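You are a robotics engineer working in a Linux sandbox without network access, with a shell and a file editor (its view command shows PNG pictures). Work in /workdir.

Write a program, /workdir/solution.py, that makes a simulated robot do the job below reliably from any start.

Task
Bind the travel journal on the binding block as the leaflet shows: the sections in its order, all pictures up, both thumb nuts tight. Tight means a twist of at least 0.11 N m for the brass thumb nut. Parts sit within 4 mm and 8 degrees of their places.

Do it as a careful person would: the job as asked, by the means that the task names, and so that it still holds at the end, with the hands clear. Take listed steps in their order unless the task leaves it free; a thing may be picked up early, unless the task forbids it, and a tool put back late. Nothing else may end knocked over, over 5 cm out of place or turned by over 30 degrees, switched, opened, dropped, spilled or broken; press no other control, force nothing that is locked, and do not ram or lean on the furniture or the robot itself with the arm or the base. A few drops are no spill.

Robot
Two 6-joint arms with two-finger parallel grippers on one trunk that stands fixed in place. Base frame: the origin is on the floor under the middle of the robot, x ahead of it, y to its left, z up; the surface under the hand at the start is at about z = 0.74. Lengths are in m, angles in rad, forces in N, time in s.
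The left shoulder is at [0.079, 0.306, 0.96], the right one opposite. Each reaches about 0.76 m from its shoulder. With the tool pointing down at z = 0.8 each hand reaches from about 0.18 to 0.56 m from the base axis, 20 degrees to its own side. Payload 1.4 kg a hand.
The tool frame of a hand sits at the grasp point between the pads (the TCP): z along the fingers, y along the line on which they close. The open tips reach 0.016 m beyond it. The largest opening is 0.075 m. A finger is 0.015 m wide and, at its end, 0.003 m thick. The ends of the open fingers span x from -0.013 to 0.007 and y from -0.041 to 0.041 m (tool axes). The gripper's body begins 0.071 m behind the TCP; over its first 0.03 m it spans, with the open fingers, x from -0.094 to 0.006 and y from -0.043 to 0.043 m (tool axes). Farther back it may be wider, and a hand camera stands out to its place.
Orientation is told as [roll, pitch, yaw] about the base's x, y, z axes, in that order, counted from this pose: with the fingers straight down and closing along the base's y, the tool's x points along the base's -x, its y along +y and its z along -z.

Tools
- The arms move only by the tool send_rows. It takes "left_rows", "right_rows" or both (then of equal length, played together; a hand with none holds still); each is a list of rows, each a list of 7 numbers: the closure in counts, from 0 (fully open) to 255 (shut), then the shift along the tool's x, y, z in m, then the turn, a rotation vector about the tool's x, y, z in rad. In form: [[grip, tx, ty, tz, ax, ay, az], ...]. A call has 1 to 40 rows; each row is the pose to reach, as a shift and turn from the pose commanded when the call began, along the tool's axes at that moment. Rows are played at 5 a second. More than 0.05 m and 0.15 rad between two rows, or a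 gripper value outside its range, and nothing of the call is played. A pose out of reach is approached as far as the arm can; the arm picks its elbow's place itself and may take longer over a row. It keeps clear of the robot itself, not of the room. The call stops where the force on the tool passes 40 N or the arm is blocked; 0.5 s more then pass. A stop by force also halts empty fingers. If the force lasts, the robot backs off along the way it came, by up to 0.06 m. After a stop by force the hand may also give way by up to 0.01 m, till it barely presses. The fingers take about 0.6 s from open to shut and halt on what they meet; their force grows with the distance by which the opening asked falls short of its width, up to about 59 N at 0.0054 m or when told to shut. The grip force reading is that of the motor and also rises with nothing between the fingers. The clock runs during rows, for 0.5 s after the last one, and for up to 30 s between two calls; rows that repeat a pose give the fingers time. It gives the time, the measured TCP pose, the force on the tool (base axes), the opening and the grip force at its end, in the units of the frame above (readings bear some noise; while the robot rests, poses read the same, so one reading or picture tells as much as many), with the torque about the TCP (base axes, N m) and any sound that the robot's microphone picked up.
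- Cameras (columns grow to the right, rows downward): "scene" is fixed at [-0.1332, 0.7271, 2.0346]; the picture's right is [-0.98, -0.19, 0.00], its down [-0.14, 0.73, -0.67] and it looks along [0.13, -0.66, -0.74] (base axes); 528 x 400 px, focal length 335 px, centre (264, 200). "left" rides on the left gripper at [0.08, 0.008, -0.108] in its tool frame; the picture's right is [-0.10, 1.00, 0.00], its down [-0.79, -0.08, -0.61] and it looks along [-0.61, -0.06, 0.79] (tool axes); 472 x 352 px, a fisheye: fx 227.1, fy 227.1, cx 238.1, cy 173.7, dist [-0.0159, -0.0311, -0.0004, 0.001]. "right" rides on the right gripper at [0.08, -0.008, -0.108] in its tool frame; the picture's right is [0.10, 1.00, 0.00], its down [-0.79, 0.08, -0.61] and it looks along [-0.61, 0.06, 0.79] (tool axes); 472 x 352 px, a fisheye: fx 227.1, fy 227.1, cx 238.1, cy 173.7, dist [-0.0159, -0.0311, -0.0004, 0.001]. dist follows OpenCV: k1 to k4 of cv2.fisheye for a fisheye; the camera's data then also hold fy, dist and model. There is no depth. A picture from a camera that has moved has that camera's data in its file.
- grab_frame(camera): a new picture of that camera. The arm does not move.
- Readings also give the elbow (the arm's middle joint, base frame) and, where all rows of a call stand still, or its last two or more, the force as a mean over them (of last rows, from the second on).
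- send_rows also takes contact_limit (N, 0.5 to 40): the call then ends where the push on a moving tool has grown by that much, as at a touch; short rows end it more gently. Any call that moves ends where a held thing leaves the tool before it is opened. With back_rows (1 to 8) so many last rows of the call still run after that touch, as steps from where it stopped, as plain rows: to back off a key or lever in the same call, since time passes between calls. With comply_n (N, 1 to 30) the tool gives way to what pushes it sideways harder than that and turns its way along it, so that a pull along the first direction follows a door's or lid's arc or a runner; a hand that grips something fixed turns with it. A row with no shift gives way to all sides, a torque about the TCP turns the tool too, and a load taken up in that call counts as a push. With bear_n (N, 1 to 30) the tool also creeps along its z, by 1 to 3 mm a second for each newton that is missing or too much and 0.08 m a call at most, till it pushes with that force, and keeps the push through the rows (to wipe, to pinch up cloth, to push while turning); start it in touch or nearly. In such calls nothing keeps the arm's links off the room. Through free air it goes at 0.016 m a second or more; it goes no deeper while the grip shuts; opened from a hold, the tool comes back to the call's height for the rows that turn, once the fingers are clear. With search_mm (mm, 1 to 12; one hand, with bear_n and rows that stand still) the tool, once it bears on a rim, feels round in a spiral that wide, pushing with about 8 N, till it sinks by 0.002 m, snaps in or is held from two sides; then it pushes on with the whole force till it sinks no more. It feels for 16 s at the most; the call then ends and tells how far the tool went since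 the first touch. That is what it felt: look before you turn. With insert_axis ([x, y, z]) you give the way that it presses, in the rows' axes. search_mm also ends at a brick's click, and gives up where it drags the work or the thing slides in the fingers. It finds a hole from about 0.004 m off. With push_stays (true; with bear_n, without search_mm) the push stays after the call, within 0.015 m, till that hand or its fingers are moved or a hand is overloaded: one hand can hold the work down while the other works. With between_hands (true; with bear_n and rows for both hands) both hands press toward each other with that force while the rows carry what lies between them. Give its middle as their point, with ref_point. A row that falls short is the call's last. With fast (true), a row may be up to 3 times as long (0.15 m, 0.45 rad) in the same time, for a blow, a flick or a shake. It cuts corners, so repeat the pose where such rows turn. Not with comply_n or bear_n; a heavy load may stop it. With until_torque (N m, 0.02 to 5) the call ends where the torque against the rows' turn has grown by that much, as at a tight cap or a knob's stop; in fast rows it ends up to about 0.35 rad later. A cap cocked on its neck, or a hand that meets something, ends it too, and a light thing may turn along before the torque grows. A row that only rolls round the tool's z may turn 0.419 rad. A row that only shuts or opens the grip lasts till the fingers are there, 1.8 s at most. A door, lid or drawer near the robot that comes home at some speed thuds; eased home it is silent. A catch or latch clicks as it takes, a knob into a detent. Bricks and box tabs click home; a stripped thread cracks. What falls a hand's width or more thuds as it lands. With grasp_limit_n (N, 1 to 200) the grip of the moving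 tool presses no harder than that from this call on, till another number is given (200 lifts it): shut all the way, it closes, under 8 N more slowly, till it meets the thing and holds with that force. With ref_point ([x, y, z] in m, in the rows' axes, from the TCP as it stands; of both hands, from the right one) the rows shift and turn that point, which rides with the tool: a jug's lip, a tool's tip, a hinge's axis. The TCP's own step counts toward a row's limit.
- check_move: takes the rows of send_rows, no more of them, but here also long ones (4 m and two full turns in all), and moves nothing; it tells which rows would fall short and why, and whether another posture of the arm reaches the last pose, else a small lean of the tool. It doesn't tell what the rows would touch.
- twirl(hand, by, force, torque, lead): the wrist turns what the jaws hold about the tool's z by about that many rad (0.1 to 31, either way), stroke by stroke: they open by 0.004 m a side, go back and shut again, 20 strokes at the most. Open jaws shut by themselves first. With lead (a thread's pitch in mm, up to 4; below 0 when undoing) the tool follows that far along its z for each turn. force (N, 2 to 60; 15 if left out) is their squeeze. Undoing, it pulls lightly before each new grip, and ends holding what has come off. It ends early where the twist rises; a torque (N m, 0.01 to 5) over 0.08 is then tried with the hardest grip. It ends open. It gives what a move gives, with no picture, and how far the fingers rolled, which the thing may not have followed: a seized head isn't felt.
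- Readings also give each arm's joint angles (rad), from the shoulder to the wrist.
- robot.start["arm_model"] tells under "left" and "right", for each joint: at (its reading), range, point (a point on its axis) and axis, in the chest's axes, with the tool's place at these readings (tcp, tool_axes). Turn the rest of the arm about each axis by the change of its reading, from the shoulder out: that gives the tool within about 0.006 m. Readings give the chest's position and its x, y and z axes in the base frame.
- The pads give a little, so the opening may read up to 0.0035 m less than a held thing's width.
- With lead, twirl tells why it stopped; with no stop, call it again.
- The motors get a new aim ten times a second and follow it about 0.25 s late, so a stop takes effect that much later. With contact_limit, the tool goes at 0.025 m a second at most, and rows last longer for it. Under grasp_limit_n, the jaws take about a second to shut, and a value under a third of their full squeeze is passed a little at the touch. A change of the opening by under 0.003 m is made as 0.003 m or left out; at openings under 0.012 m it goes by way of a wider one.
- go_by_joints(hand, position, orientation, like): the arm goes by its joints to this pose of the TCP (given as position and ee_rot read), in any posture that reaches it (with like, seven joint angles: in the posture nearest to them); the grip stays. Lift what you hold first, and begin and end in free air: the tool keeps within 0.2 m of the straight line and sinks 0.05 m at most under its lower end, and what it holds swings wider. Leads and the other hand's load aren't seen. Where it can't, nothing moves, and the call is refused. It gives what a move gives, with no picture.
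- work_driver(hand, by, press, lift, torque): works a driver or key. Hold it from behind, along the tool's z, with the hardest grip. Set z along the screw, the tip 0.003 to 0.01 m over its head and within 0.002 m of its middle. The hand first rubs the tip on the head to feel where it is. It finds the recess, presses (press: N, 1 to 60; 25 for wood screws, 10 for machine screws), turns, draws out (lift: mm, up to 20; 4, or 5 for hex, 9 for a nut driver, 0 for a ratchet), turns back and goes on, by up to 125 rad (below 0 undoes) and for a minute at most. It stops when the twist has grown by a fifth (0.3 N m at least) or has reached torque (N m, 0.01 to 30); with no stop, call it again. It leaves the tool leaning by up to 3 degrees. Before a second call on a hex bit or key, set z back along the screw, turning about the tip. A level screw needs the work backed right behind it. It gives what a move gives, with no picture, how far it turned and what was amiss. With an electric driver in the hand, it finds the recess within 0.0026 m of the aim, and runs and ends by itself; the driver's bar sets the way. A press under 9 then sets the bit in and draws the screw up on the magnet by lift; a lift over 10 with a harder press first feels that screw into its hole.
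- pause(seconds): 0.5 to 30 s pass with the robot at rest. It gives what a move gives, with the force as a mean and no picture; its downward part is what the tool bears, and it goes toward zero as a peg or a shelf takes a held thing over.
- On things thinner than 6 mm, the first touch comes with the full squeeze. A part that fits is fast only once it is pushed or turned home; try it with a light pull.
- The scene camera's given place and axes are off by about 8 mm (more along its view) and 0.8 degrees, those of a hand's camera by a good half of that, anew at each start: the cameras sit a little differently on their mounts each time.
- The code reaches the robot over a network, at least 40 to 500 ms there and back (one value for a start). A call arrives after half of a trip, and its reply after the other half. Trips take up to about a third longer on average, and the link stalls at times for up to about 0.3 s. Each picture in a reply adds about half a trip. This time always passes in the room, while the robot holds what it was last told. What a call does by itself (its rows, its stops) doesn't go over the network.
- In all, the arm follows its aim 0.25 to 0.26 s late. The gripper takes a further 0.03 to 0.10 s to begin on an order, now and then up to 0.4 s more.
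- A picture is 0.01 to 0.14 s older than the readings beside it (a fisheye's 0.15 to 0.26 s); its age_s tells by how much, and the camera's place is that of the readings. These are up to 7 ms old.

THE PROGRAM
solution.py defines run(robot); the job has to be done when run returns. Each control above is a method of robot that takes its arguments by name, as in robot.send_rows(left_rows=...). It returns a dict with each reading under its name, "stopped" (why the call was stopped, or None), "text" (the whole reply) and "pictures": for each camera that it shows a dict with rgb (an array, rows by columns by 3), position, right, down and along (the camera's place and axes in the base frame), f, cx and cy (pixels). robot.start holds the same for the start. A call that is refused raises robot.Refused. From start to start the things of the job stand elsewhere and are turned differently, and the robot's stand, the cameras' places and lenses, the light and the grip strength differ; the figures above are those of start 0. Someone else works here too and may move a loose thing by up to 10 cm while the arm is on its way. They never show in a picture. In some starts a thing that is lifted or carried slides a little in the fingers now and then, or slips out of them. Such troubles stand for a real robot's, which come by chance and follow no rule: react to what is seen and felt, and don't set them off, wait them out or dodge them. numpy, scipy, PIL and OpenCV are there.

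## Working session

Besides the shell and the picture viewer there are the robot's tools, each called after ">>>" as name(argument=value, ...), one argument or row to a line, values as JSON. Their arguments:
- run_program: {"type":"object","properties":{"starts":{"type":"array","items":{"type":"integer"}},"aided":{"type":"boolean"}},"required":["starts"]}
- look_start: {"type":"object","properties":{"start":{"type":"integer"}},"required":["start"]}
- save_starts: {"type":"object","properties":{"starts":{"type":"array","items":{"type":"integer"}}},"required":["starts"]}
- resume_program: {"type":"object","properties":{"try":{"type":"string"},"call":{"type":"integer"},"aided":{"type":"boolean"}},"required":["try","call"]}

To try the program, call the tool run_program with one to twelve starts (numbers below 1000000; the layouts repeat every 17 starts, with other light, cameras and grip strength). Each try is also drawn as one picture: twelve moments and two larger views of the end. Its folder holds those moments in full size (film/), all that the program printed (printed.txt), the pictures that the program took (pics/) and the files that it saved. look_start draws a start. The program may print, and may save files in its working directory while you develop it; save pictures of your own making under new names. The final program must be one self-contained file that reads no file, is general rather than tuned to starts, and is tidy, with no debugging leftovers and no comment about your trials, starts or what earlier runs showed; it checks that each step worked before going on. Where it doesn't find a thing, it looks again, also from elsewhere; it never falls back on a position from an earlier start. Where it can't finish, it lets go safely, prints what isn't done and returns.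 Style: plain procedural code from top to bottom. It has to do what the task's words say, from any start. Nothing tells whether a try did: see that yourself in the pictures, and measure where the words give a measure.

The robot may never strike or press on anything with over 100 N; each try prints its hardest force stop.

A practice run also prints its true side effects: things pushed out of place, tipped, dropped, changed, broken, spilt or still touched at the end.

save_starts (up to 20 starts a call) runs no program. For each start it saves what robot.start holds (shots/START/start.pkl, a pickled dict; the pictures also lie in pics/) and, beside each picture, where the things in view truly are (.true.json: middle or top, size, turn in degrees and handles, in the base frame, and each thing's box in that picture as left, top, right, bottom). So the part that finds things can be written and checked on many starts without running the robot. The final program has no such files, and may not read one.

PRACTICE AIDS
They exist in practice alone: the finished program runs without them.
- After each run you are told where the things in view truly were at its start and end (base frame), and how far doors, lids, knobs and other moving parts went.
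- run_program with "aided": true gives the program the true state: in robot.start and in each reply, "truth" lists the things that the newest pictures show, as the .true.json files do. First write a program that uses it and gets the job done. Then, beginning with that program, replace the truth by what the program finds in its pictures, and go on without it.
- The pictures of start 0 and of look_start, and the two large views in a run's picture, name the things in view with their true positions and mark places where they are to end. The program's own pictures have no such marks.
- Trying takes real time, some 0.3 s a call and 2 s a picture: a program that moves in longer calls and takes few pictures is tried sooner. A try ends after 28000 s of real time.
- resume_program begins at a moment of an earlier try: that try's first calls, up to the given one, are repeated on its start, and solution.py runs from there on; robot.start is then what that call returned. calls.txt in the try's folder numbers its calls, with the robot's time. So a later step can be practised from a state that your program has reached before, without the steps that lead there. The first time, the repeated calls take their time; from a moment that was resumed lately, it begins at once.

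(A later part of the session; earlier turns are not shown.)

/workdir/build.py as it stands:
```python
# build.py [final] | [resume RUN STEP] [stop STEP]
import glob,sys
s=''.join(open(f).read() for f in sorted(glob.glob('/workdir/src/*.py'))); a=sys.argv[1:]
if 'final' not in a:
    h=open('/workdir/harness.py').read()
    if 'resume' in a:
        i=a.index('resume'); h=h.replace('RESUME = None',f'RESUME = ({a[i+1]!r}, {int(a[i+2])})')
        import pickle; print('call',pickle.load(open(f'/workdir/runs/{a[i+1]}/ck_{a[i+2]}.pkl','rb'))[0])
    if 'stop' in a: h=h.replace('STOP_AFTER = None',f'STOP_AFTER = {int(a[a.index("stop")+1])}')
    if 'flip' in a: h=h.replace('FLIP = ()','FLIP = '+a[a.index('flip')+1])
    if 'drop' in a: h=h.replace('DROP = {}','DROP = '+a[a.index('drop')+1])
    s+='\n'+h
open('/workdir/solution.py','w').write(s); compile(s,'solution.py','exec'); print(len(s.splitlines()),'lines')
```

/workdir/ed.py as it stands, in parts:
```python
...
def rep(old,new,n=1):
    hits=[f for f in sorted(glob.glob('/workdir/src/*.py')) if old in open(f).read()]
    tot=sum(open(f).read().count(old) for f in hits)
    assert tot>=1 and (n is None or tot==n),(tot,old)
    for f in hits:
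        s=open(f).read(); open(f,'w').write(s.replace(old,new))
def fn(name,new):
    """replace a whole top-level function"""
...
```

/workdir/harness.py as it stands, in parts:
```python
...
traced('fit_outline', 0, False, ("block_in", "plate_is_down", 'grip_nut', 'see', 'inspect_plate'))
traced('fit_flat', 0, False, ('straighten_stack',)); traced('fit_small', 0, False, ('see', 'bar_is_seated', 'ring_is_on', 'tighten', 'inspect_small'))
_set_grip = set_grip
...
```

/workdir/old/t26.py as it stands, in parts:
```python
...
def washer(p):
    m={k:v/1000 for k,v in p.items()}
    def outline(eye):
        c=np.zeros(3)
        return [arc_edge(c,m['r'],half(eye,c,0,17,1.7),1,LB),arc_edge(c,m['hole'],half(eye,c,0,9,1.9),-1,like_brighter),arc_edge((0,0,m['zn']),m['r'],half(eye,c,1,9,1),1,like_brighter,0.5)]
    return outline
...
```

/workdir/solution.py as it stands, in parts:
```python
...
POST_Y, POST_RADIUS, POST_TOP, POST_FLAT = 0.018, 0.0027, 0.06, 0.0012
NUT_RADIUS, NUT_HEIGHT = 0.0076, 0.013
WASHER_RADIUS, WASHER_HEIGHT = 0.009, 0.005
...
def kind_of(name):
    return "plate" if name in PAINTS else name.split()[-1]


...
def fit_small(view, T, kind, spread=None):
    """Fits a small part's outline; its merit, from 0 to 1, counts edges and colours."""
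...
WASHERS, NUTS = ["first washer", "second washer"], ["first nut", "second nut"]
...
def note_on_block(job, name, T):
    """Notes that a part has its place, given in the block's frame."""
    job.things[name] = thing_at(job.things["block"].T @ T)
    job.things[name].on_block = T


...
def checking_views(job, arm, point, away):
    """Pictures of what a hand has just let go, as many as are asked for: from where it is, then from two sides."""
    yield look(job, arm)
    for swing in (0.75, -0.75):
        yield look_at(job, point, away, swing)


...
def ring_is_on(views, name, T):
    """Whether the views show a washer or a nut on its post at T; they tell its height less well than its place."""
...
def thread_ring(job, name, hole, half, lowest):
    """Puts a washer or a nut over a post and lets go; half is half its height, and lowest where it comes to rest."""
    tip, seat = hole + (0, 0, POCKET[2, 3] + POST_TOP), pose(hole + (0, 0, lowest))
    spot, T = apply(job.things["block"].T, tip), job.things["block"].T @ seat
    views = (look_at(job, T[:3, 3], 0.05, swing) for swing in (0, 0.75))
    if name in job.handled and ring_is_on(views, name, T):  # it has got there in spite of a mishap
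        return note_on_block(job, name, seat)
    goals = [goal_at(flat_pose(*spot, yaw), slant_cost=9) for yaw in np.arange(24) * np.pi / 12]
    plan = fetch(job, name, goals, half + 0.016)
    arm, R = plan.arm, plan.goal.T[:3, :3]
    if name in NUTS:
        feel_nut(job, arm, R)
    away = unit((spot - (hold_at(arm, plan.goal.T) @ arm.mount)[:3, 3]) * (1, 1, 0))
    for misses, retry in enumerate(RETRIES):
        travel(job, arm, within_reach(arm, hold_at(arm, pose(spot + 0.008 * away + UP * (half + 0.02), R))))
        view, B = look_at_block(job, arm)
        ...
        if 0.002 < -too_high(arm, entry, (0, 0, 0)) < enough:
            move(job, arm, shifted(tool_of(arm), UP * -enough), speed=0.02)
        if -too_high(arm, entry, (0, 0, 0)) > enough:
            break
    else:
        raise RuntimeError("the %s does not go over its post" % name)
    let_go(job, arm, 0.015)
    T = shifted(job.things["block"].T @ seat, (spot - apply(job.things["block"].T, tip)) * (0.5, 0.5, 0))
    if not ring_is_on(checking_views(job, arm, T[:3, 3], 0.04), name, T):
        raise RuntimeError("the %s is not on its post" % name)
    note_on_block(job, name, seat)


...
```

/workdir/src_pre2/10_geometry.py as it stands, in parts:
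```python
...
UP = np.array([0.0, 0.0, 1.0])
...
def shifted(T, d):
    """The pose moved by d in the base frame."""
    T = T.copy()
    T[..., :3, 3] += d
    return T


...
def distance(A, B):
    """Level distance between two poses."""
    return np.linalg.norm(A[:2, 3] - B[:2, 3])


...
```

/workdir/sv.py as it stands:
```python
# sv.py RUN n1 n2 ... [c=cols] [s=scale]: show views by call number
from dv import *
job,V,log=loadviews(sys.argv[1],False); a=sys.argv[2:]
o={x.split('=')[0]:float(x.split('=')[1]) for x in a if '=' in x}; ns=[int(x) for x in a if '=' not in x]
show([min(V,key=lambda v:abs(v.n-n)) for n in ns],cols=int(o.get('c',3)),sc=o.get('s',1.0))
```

```bash
cd /workdir && python sv.py 044_start121 563 565 574 599 608 635 >/dev/null 2>&1; grep -h -A1 "feel_nut" runs/04[347]_*/trace.txt | grep too_high | awk '{printf "%.1f ", $NF*1000}'; echo; grep -A1 feel_nut runs/044_start121/trace.txt | grep too_high; grep -n "teal" runs/044_start121/trace.txt | head -20 | cut -c1-120
```

```text
-0.5 -1.4 0.1 -0.6 -2.6 -2.8 -1.4 0.8 -1.3 -1.7 -1.7 -1.2 -1.8 -0.5 -3.5 0.3 -2.8 -2.0 -1.7 -1.6 -2.4 -2.3 -0.3 -2.5 -0.7 -1.2 -2.4 -0.7 -0.5 -2.8 -2.6 -2.2 -3.0 0.0 -0.5 1.0 -1.6 -0.8 4.2 3.2 3.5 -1.6 -2.6 -0.6 0.7 -3.0 -2.2 0.4 0.5 -1.2 -1.4 -1.8 -0.1 -1.5 -1.0 -1.3 -2.1 -1.9 -1.5 0.6 
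 515   1362   too_high  -> -0.0008416
 563   1501   too_high  -> 0.004167
 599   1585   too_high  -> 0.003204
 635   1668   too_high  -> 0.003455
153: 174    460 lay_plate teal
157: 174    460  slide teal [0. 0. 0.] [-953.3  301.9   -0. ] 0.09
172: 194    528   inspect_plate teal
176: 197    536  pick teal L c2.0 p[-33.   0.   0.] t12 r6 y-0
179: 199    543   see teal -> <564.4 263.5 757.9 y-108.6 l0.0>
195: 214    579  !! lay_plate: the teal sticks on the posts
200: 222    601 lay_plate teal
201: 222    601  inspect_plate teal
205: 225    607  pick teal L c1.0 p[-18.   0.   0.] t33 r0 y-0
208: 227    613   see teal -> <360.0 7.1 756.8 y-76.8 l0.0>
224: 243    652  plate_is_down L teal <0.0 0.0 15.5 y0.0 l0.0>
```

View /workdir/v/a.png

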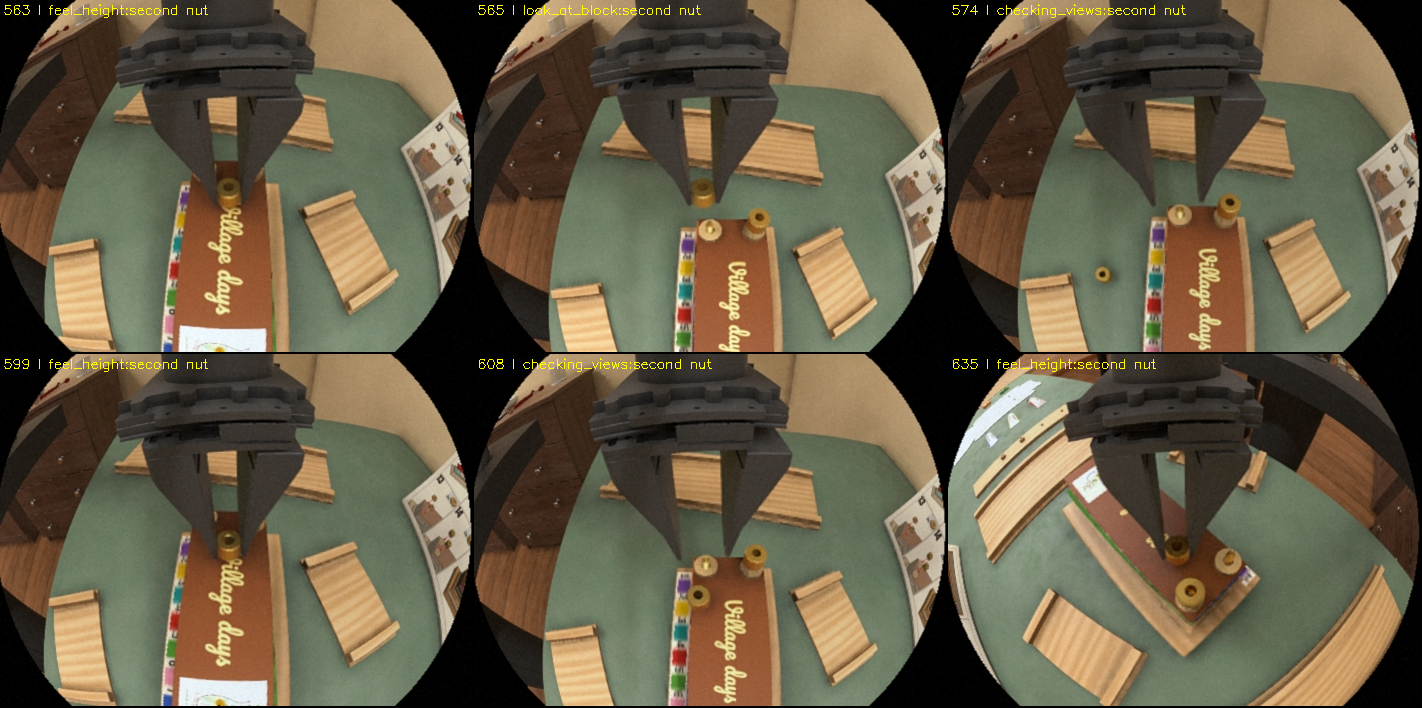

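```bash
cd /workdir && cat > e59.py <<'E'
from ed import *
fn('ring_is_on','''def note_ring(job, views, name, seat, T):
    """Notes a washer or a nut at its seat if the views show it at T; they tell its height less well than its place.

    A nut that has not caught the thread slides down to the washer.
    """
    for drop, shown in zip([0] + [NUT_TRAVEL] * (name in NUTS), tee(views)):
        merits = []
        for view in shown:
            fit = fit_small(view, shifted(T, UP * -drop), kind_of(name))
            merits.append(fit.merit * (distance(fit.T, T) < 0.0045 and abs(fit.T[2, 3] - T[2, 3] + drop) < 0.008))
            if np.mean(merits) > 0.48:
                note_on_block(job, name, shifted(seat, UP * -drop))
                return True
    return False
''')
rep('''    if name in job.handled and ring_is_on(views, name, T):  # it has got there in spite of a mishap
        return note_on_block(job, name, seat)
''','''    if name in job.handled and note_ring(job, views, name, seat, T):  # it has got there in spite of a mishap
        return
''')
rep('''    if not ring_is_on(checking_views(job, arm, T[:3, 3], 0.04), name, T):
        raise RuntimeError("the %s is not on its post" % name)
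    note_on_block(job, name, seat)
''','''    if not note_ring(job, checking_views(job, arm, T[:3, 3], 0.04), name, seat, T):
        raise RuntimeError("the %s is not on its post" % name)
''')
rep('NUT_RADIUS, NUT_HEIGHT = 0.0076, 0.013','NUT_RADIUS, NUT_HEIGHT, NUT_TRAVEL = 0.0076, 0.013, 0.006')
E
python e59.py; grep -n "itertools" src/*.py; sed -i 's/^from itertools import \(.*\)$/from itertools import \1, tee/' src/10_geometry.py; grep -n "itertools" src/*.py; sed -i "s/'ring_is_on'/'note_ring'/" harness.py; python build.py final && python lint.py | head -2; sed -n 1,30p solution.py; python build.py resume 047_start104 13 stop 17 flip "('first nut',)"
```

```text
src/10_geometry.py:7:from itertools import product
src/10_geometry.py:7:from itertools import product, tee
3006 lines
dups []
3006 lines; longest 120 over 130: 0 over 120: 0
"""Bind the travel journal: post bar, back cover, sections, front cover, washers, thumb nuts.

The hand cameras find the parts by fitting their outlines to the pictures, and the same sightings tell
where the soft arms truly are. Each step is checked by sight or touch and is tried anew after a mishap.
Poses are 4 x 4 matrices in the base frame; lengths are in m. The steps are listed in binding_steps().
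"""
from itertools import product, tee
from types import SimpleNamespace as Record

import cv2
import numpy as np
from scipy.optimize import linear_sum_assignment
from scipy.spatial.transform import Rotation

# ---------------------------------------------------------------- poses and arm kinematics

HANDS = ("left", "right")
SIDE = {"left": 1.0, "right": -1.0}
TOOL_DOWN = np.diag([-1.0, 1.0, -1.0])
UP = np.array([0.0, 0.0, 1.0])

# Both arms' joint angles are kept in the right arm's sense.
JOINT_LOW = np.array([-1.2, -1.4, 0.55, -1.49, 0.2, -2.02])
JOINT_HIGH = np.array([1.2, 2.0, 2.9, 1.49, 2.94, 2.02])
SHOULDER_X, SHOULDER_Y, SHOULDER_Z, SHOULDER_OUT = 0.06, 0.3, 0.96, 0.02
UPPER_ARM, FOREARM, FOREARM_RISE, WRIST_DROP = 0.264, 0.245, 0.06, 0.074
WRIST_TO_TCP = np.array([0.044, 0.0, 0.1662])
BEAM_FRONT, BEAM_BOTTOM, BEAM_TOP = 0.149, 0.796, 0.853


call 565
3201 lines
```

```bash
cd /workdir && grep -n "^RESUME = \|^STOP_AFTER = \|^FLIP = " solution.py && grep -c "note_ring" solution.py && ls runs | tail -6
```

```text
3012:RESUME = ('047_start104', 13)
3013:STOP_AFTER = 17
3014:FLIP = ('first nut',)
4
046_start120
047_start103
047_start104
047_start110
047_start113
x51
```

>>> resume_program(
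  try="047_start104",
  call=565,
  aided=true,
)

```text
start 104: the program ran to its end; ended at 2876 s after 565 calls; force stops 0; side effects: none; picture: runs/048_start104/film.png
truly, at the start (base frame, m): binding block middle [0.507, 0.015, 0.755], turned -97.0 degrees; brass post bar middle [0.347, -0.328, 0.77], turned -156.0 degrees; black back cover middle [0.361, 0.006, 0.756], turned -77.0 degrees; purple journal section middle [0.461, -0.195, 0.756], turned -90.0 degrees; yellow journal section middle [0.394, 0.313, 0.756], turned -107.0 degrees; teal journal section middle [0.646, 0.234, 0.756], turned -107.0 degrees; red journal section middle [0.549, -0.195, 0.756], turned -90.0 degrees; green journal section middle [0.478, 0.286, 0.756], turned -107.0 degrees; pink journal section middle [0.637, -0.195, 0.756], turned -90.0 degrees; blue journal section middle [0.562, 0.26, 0.756], turned -107.0 degrees; orange journal section middle [0.373, -0.195, 0.756], turned -90.0 degrees; brown front cover middle [0.634, 0.033, 0.756], turned -78.0 degrees; leather washer middle [0.518, -0.328, 0.758], turned 91.0 degrees; leather washer middle [0.568, -0.328, 0.758], turned 91.0 degrees; brass thumb nut middle [0.708, -0.383, 0.746], turned -103.0 degrees; brass thumb nut middle [0.402, -0.423, 0.746], turned 36.0 degrees
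truly, at the end (base frame, m): binding block middle [0.507, 0.015, 0.755], turned -96.0 degrees; brass post bar middle [0.515, 0.088, 0.796], turned 83.0 degrees; black back cover middle [0.507, 0.015, 0.772], turned -97.0 degrees; purple journal section middle [0.507, 0.015, 0.775], turned -97.0 degrees; yellow journal section middle [0.507, 0.015, 0.779], turned -97.0 degrees; teal journal section middle [0.507, 0.015, 0.783], turned -97.0 degrees; red journal section middle [0.507, 0.015, 0.787], turned -97.0 degrees; green journal section middle [0.507, 0.015, 0.791], turned -97.0 degrees; pink journal section middle [0.507, 0.015, 0.795], turned -97.0 degrees; blue journal section middle [0.506, 0.015, 0.799], turned -97.0 degrees; orange journal section middle [0.506, 0.016, 0.803], turned -97.0 degrees; brown front cover middle [0.506, 0.016, 0.807], turned -97.0 degrees; leather washer middle [0.532, 0.086, 0.811], turned -28.0 degrees; leather washer middle [0.497, 0.09, 0.811], turned -23.0 degrees; brass thumb nut middle [0.497, 0.09, 0.826], turned -175.0 degrees; brass thumb nut middle [0.533, 0.085, 0.82], turned -24.0 degrees
truly, parts that move: white card box left front ear turns from 90 (shut) to 0 (open) degrees: -0 at the start, -0 to -0 on the way, -0 at the end
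The journal is bound. The nuts took 0.00 and 0.00 N m, as read.
calls 1130 t 2876 pictures 87 mishaps 1
```

```bash
cd /workdir && grep "!!\|STOPPED\|## \|lay_on_side\|take_off\|plan_strokes" runs/048_start104/trace.txt | cut -c1-150 | sed 's/  */ /g'; tail -14 runs/048_start104/trace.txt | cut -c1-100 | sed 's/  */ /g'; cp -r src src_bak_048; python build.py final && python lint.py && grep -n "pickle\|open(\|truth\|harness\|trace" solution.py; sed -n '/^# -* screwing/,$p' solution.py | sed -n 50,135p
```

```text
 569 1371 lay_on_side first nut
 653 1590 ## nuts [([0.708, -0.383, 0.746], 0), ([0.532, 0.086, 0.82], 180)]
 653 1590 ## checkpoint 14
 695 1698 ## nuts [([0.497, 0.09, 0.826], 0), ([0.532, 0.086, 0.82], 180)]
 695 1698 ## checkpoint 15
 710 1734 ## checkpoint 16
 713 1744 plan_strokes -> L t28 -1.45..0.59
 888 2139 take_off L t28 -1.45..0.59 first nut [531. 85.8 819.8] 0.5927
 892 2144 !! tighten: the first nut does not get tight
 908 2190 lay_on_side first nut
 975 2369 plan_strokes -> L t35 -1.57..0.71
1130 2876 ## nuts [([0.497, 0.09, 0.826], 0), ([0.533, 0.085, 0.82], 0)]
1130 2876 ## checkpoint 17
1130 2876 ## checkpoint end
1116 2837 settle -> 0.8995
1117 2839 shut -> 15.4
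1117 2839 grip_nut -> [531.5 86.1 820.2]
1119 2851 swing -> 0.07
1122 2864 swing -> 0
1123 2864 fit_outline -> fit s0.68 v1.00 m0.00 <531.8 85.5 819.8 y2.6 l0.0>
1125 2866 settle -> 1.544
1126 2868 shut -> 14.7
1126 2868 grip_nut -> [531.8 85.5 819.8]
1127 2871 swing -> 0.32
1128 2873 swing -> 0.3
1130 2876 ## nuts [([0.497, 0.09, 0.826], 0), ([0.533, 0.085, 0.82], 0)]
1130 2876 ## checkpoint 17
1130 2876 ## checkpoint end
3006 lines
dups []
3006 lines; longest 120 over 130: 0 over 120: 0
['print("The journal is bound. The nuts took %.2f and %.2f N m, as read."', 'print("Stopped, as %s. Not done: %s." % (error, "; ".join(step[0] for step in steps)))', 'print("The hands are not clear, as %s." % error)']
    """Centres the open fingers on the nut by sight and shuts them. Returns the nut's middle."""
    arm = plan.arm
    spread = (0.003, 0.003, 0.0003, 0.003, 0.003, 1)
    fit = fit_outline(look(job, arm), pose(middle), nut_outline, spread, (6, 4, 2.5, 2))
    if fit.support > 0.5:
        middle = np.r_[fit.T[:2, 3], middle[2]]
    settle(job, arm, round_nut(middle, yaw, plan.tilt), PAD_POINT, (0.001, 0.001, 0.03, 0.1), 2)
    set_grip(job, arm, 0, force, 6)
    if not grips(arm, 2 * NUT_RADIUS):
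        raise RuntimeError("the fingers missed the %s" % name)
    return middle


def take_off(job, plan, name, middle, yaw):
    """Takes hold of a nut that has not caught the thread. Its ends look alike, and the lower one must come up."""
    T = pose(grip_nut(job, plan, name, middle, yaw, LIGHT_GRIP))
    plan.arm.held = Record(name=name, T=inverse(tool_of(plan.arm)) @ T, points=corners_of(name), origin=T,
                           grasp=grasp((0, 0, 0), yaw, plan.tilt, 0, 2 * NUT_RADIUS))
    job.upper_ends[name] = -UP
    del job.things[name]


def is_tight(twists):
    """Whether the twists that were felt, one a step, show a tight nut; a single reading may mislead."""
    return sum(twist > TIGHT_TWIST for twist in twists) >= 2 or sum(twist > FIRM_TWIST for twist in twists) >= 8


def tighten(job, name, hole):
    """Runs a nut down with a light grip, which slips once it is seated, and tightens it with a firm one."""
    if name not in job.things or job.things[name].on_block is None:
        put_nut(job, name, hole)
    find_block(job)
    plan, thing = plan_strokes(job, name), job.things[name]
    arm, middle = plan.arm, thing.T[:3, 3].copy()
    seated_z = BLOCK_Z + stack_height(job) + WASHER_HEIGHT + NUT_HEIGHT / 2 - 0.0007
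    arm.gap = NUT_GAP
    travel(job, arm, shifted(round_nut(middle, plan.high, plan.tilt), UP * 0.02))
    fit = fit_small(look(job, arm), thing.T, "nut", STANDING * (1, 1, 0.2, 1, 1, 1))
    if fit.support < 0.5:
        raise RuntimeError("the %s is not to be seen on its post" % name)
    middle[:2] = fit.T[:2, 3]
    move(job, arm, *(shifted(round_nut(middle, plan.high, plan.tilt), UP * z) for z in (0.014, 0)), speed=0.03)
    seated, turns_left, twists = False, (middle[2] - seated_z) / THREAD_PITCH + SPARE_TURNS, []
    while not is_tight(twists):
        if turns_left < 0:
            if max(twists) < FIRM_TWIST:
                take_off(job, plan, name, middle, plan.high)
            raise RuntimeError("the %s does not get tight" % name)
        seated = seated or middle[2] <= seated_z + 0.0001
        middle = grip_nut(job, plan, name, middle, plan.high, FIRM_GRIP if seated else LIGHT_GRIP)
        yaw = plan.high
        if seated:
            while not is_tight(twists) and yaw > plan.low + 0.07:
                step = min(0.07 if yaw == plan.high or twists[-1] > SEATED_TWIST else 0.14, yaw - plan.low)
                twists.append(swing(job, plan, middle, yaw, yaw - step, rest=2))
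                yaw -= step
        else:
            seated, yaw = swing(job, plan, middle, yaw, plan.low) > SEATED_TWIST, plan.low
        set_grip(job, arm, NUT_GAP, rows=3)
        turns = (plan.high - yaw) / (2 * np.pi)
        turns_left -= turns
        middle[2] = max(middle[2] - THREAD_PITCH * turns, seated_z)
        note_on_block(job, name, pose(np.r_[thing.on_block[:2, 3], middle[2] - BLOCK_Z]))
        if not is_tight(twists):
            swing(job, plan, middle, yaw, plan.high)
    note_on_block(job, name, pose(np.r_[thing.on_block[:2, 3], seated_z - BLOCK_Z]))
    job.twists[name] = sorted(twists)[-2]
    lift(job, arm, 0.025)


# ---------------------------------------------------------------- the job

def binding_steps(job):
    """The leaflet's steps: what each brings about, its routine and the routine's arguments."""
    return ([("the post bar in its pocket", set_bar)]
            + [("the %s %s laid on" % (name, "section" if name in SECTION_PAINTS else "cover"), lay_plate, name)
               for name in ["back"] + job.order + ["front"]]
            + [("the %s on" % name, put_washer, name, hole) for name, hole in zip(WASHERS, HOLES)]
            + [("the %s on" % name, put_nut, name, hole) for name, hole in zip(NUTS, HOLES)]
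            + [("the stack evened up", square_stack)]
            + 2 * [("the %s tight" % name, tighten, name, hole) for name, hole in zip(NUTS, HOLES)]
            + [("the stack straight on the block", straighten_stack)])


def clear_away(job):
    free_hands(job)
```

```bash
cd /workdir && wc -l solution.py && python lint.py solution.py 2>&1 | tail -5; grep -nE "pickle|truth|open\(|imwrite" solution.py | head; python -c "import ast;ast.parse(open('solution.py').read());print('ok')"; md5sum solution.py; cp solution.py solution_final_049.py; tail -90 solution.py
```

```text
3006 solution.py
dups []
3006 lines; longest 120 over 130: 0 over 120: 0
['print("The journal is bound. The nuts took %.2f and %.2f N m, as read."', 'print("Stopped, as %s. Not done: %s." % (error, "; ".join(step[0] for step in steps)))', 'print("The hands are not clear, as %s." % error)']
ok
2e2df49be699f62c5082a8c039475600  solution.py
                           grasp=grasp((0, 0, 0), yaw, plan.tilt, 0, 2 * NUT_RADIUS))
    job.upper_ends[name] = -UP
    del job.things[name]


def is_tight(twists):
    """Whether the twists that were felt, one a step, show a tight nut; a single reading may mislead."""
    return sum(twist > TIGHT_TWIST for twist in twists) >= 2 or sum(twist > FIRM_TWIST for twist in twists) >= 8


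def tighten(job, name, hole):
    """Runs a nut down with a light grip, which slips once it is seated, and tightens it with a firm one."""
    if name not in job.things or job.things[name].on_block is None:
        put_nut(job, name, hole)
    find_block(job)
    plan, thing = plan_strokes(job, name), job.things[name]
    arm, middle = plan.arm, thing.T[:3, 3].copy()
    seated_z = BLOCK_Z + stack_height(job) + WASHER_HEIGHT + NUT_HEIGHT / 2 - 0.0007
    arm.gap = NUT_GAP
    travel(job, arm, shifted(round_nut(middle, plan.high, plan.tilt), UP * 0.02))
    fit = fit_small(look(job, arm), thing.T, "nut", STANDING * (1, 1, 0.2, 1, 1, 1))
    if fit.support < 0.5:
        raise RuntimeError("the %s is not to be seen on its post" % name)
    middle[:2] = fit.T[:2, 3]
    move(job, arm, *(shifted(round_nut(middle, plan.high, plan.tilt), UP * z) for z in (0.014, 0)), speed=0.03)
    seated, turns_left, twists = False, (middle[2] - seated_z) / THREAD_PITCH + SPARE_TURNS, []
    while not is_tight(twists):
        if turns_left < 0:
            if max(twists) < FIRM_TWIST:
                take_off(job, plan, name, middle, plan.high)
            raise RuntimeError("the %s does not get tight" % name)
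        seated = seated or middle[2] <= seated_z + 0.0001
        middle = grip_nut(job, plan, name, middle, plan.high, FIRM_GRIP if seated else LIGHT_GRIP)
        yaw = plan.high
        if seated:
            while not is_tight(twists) and yaw > plan.low + 0.07:
                step = min(0.07 if yaw == plan.high or twists[-1] > SEATED_TWIST else 0.14, yaw - plan.low)
                twists.append(swing(job, plan, middle, yaw, yaw - step, rest=2))
                yaw -= step
        else:
            seated, yaw = swing(job, plan, middle, yaw, plan.low) > SEATED_TWIST, plan.low
        set_grip(job, arm, NUT_GAP, rows=3)
        turns = (plan.high - yaw) / (2 * np.pi)
        turns_left -= turns
        middle[2] = max(middle[2] - THREAD_PITCH * turns, seated_z)
        note_on_block(job, name, pose(np.r_[thing.on_block[:2, 3], middle[2] - BLOCK_Z]))
        if not is_tight(twists):
            swing(job, plan, middle, yaw, plan.high)
    note_on_block(job, name, pose(np.r_[thing.on_block[:2, 3], seated_z - BLOCK_Z]))
    job.twists[name] = sorted(twists)[-2]
    lift(job, arm, 0.025)


# ---------------------------------------------------------------- the job

def binding_steps(job):
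    """The leaflet's steps: what each brings about, its routine and the routine's arguments."""
    return ([("the post bar in its pocket", set_bar)]
            + [("the %s %s laid on" % (name, "section" if name in SECTION_PAINTS else "cover"), lay_plate, name)
               for name in ["back"] + job.order + ["front"]]
            + [("the %s on" % name, put_washer, name, hole) for name, hole in zip(WASHERS, HOLES)]
            + [("the %s on" % name, put_nut, name, hole) for name, hole in zip(NUTS, HOLES)]
            + [("the stack evened up", square_stack)]
            + 2 * [("the %s tight" % name, tighten, name, hole) for name, hole in zip(NUTS, HOLES)]
            + [("the stack straight on the block", straighten_stack)])


def clear_away(job):
    free_hands(job)
    for arm in job.arms.values():
        park(job, arm)


def run(robot):
    job = new_job(robot)
    steps = [("the whole binding",)]
    try:
        persist(job, survey)
        steps = binding_steps(job)
        while steps:
            persist(job, *steps[0][1:])
            steps.pop(0)
        print("The journal is bound. The nuts took %.2f and %.2f N m, as read."
              % tuple(job.twists[name] for name in NUTS))
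    except RuntimeError as error:
        print("Stopped, as %s. Not done: %s." % (error, "; ".join(step[0] for step in steps)))
    try:
        persist(job, clear_away)
    except RuntimeError as error:
        print("The hands are not clear, as %s." % error)
```

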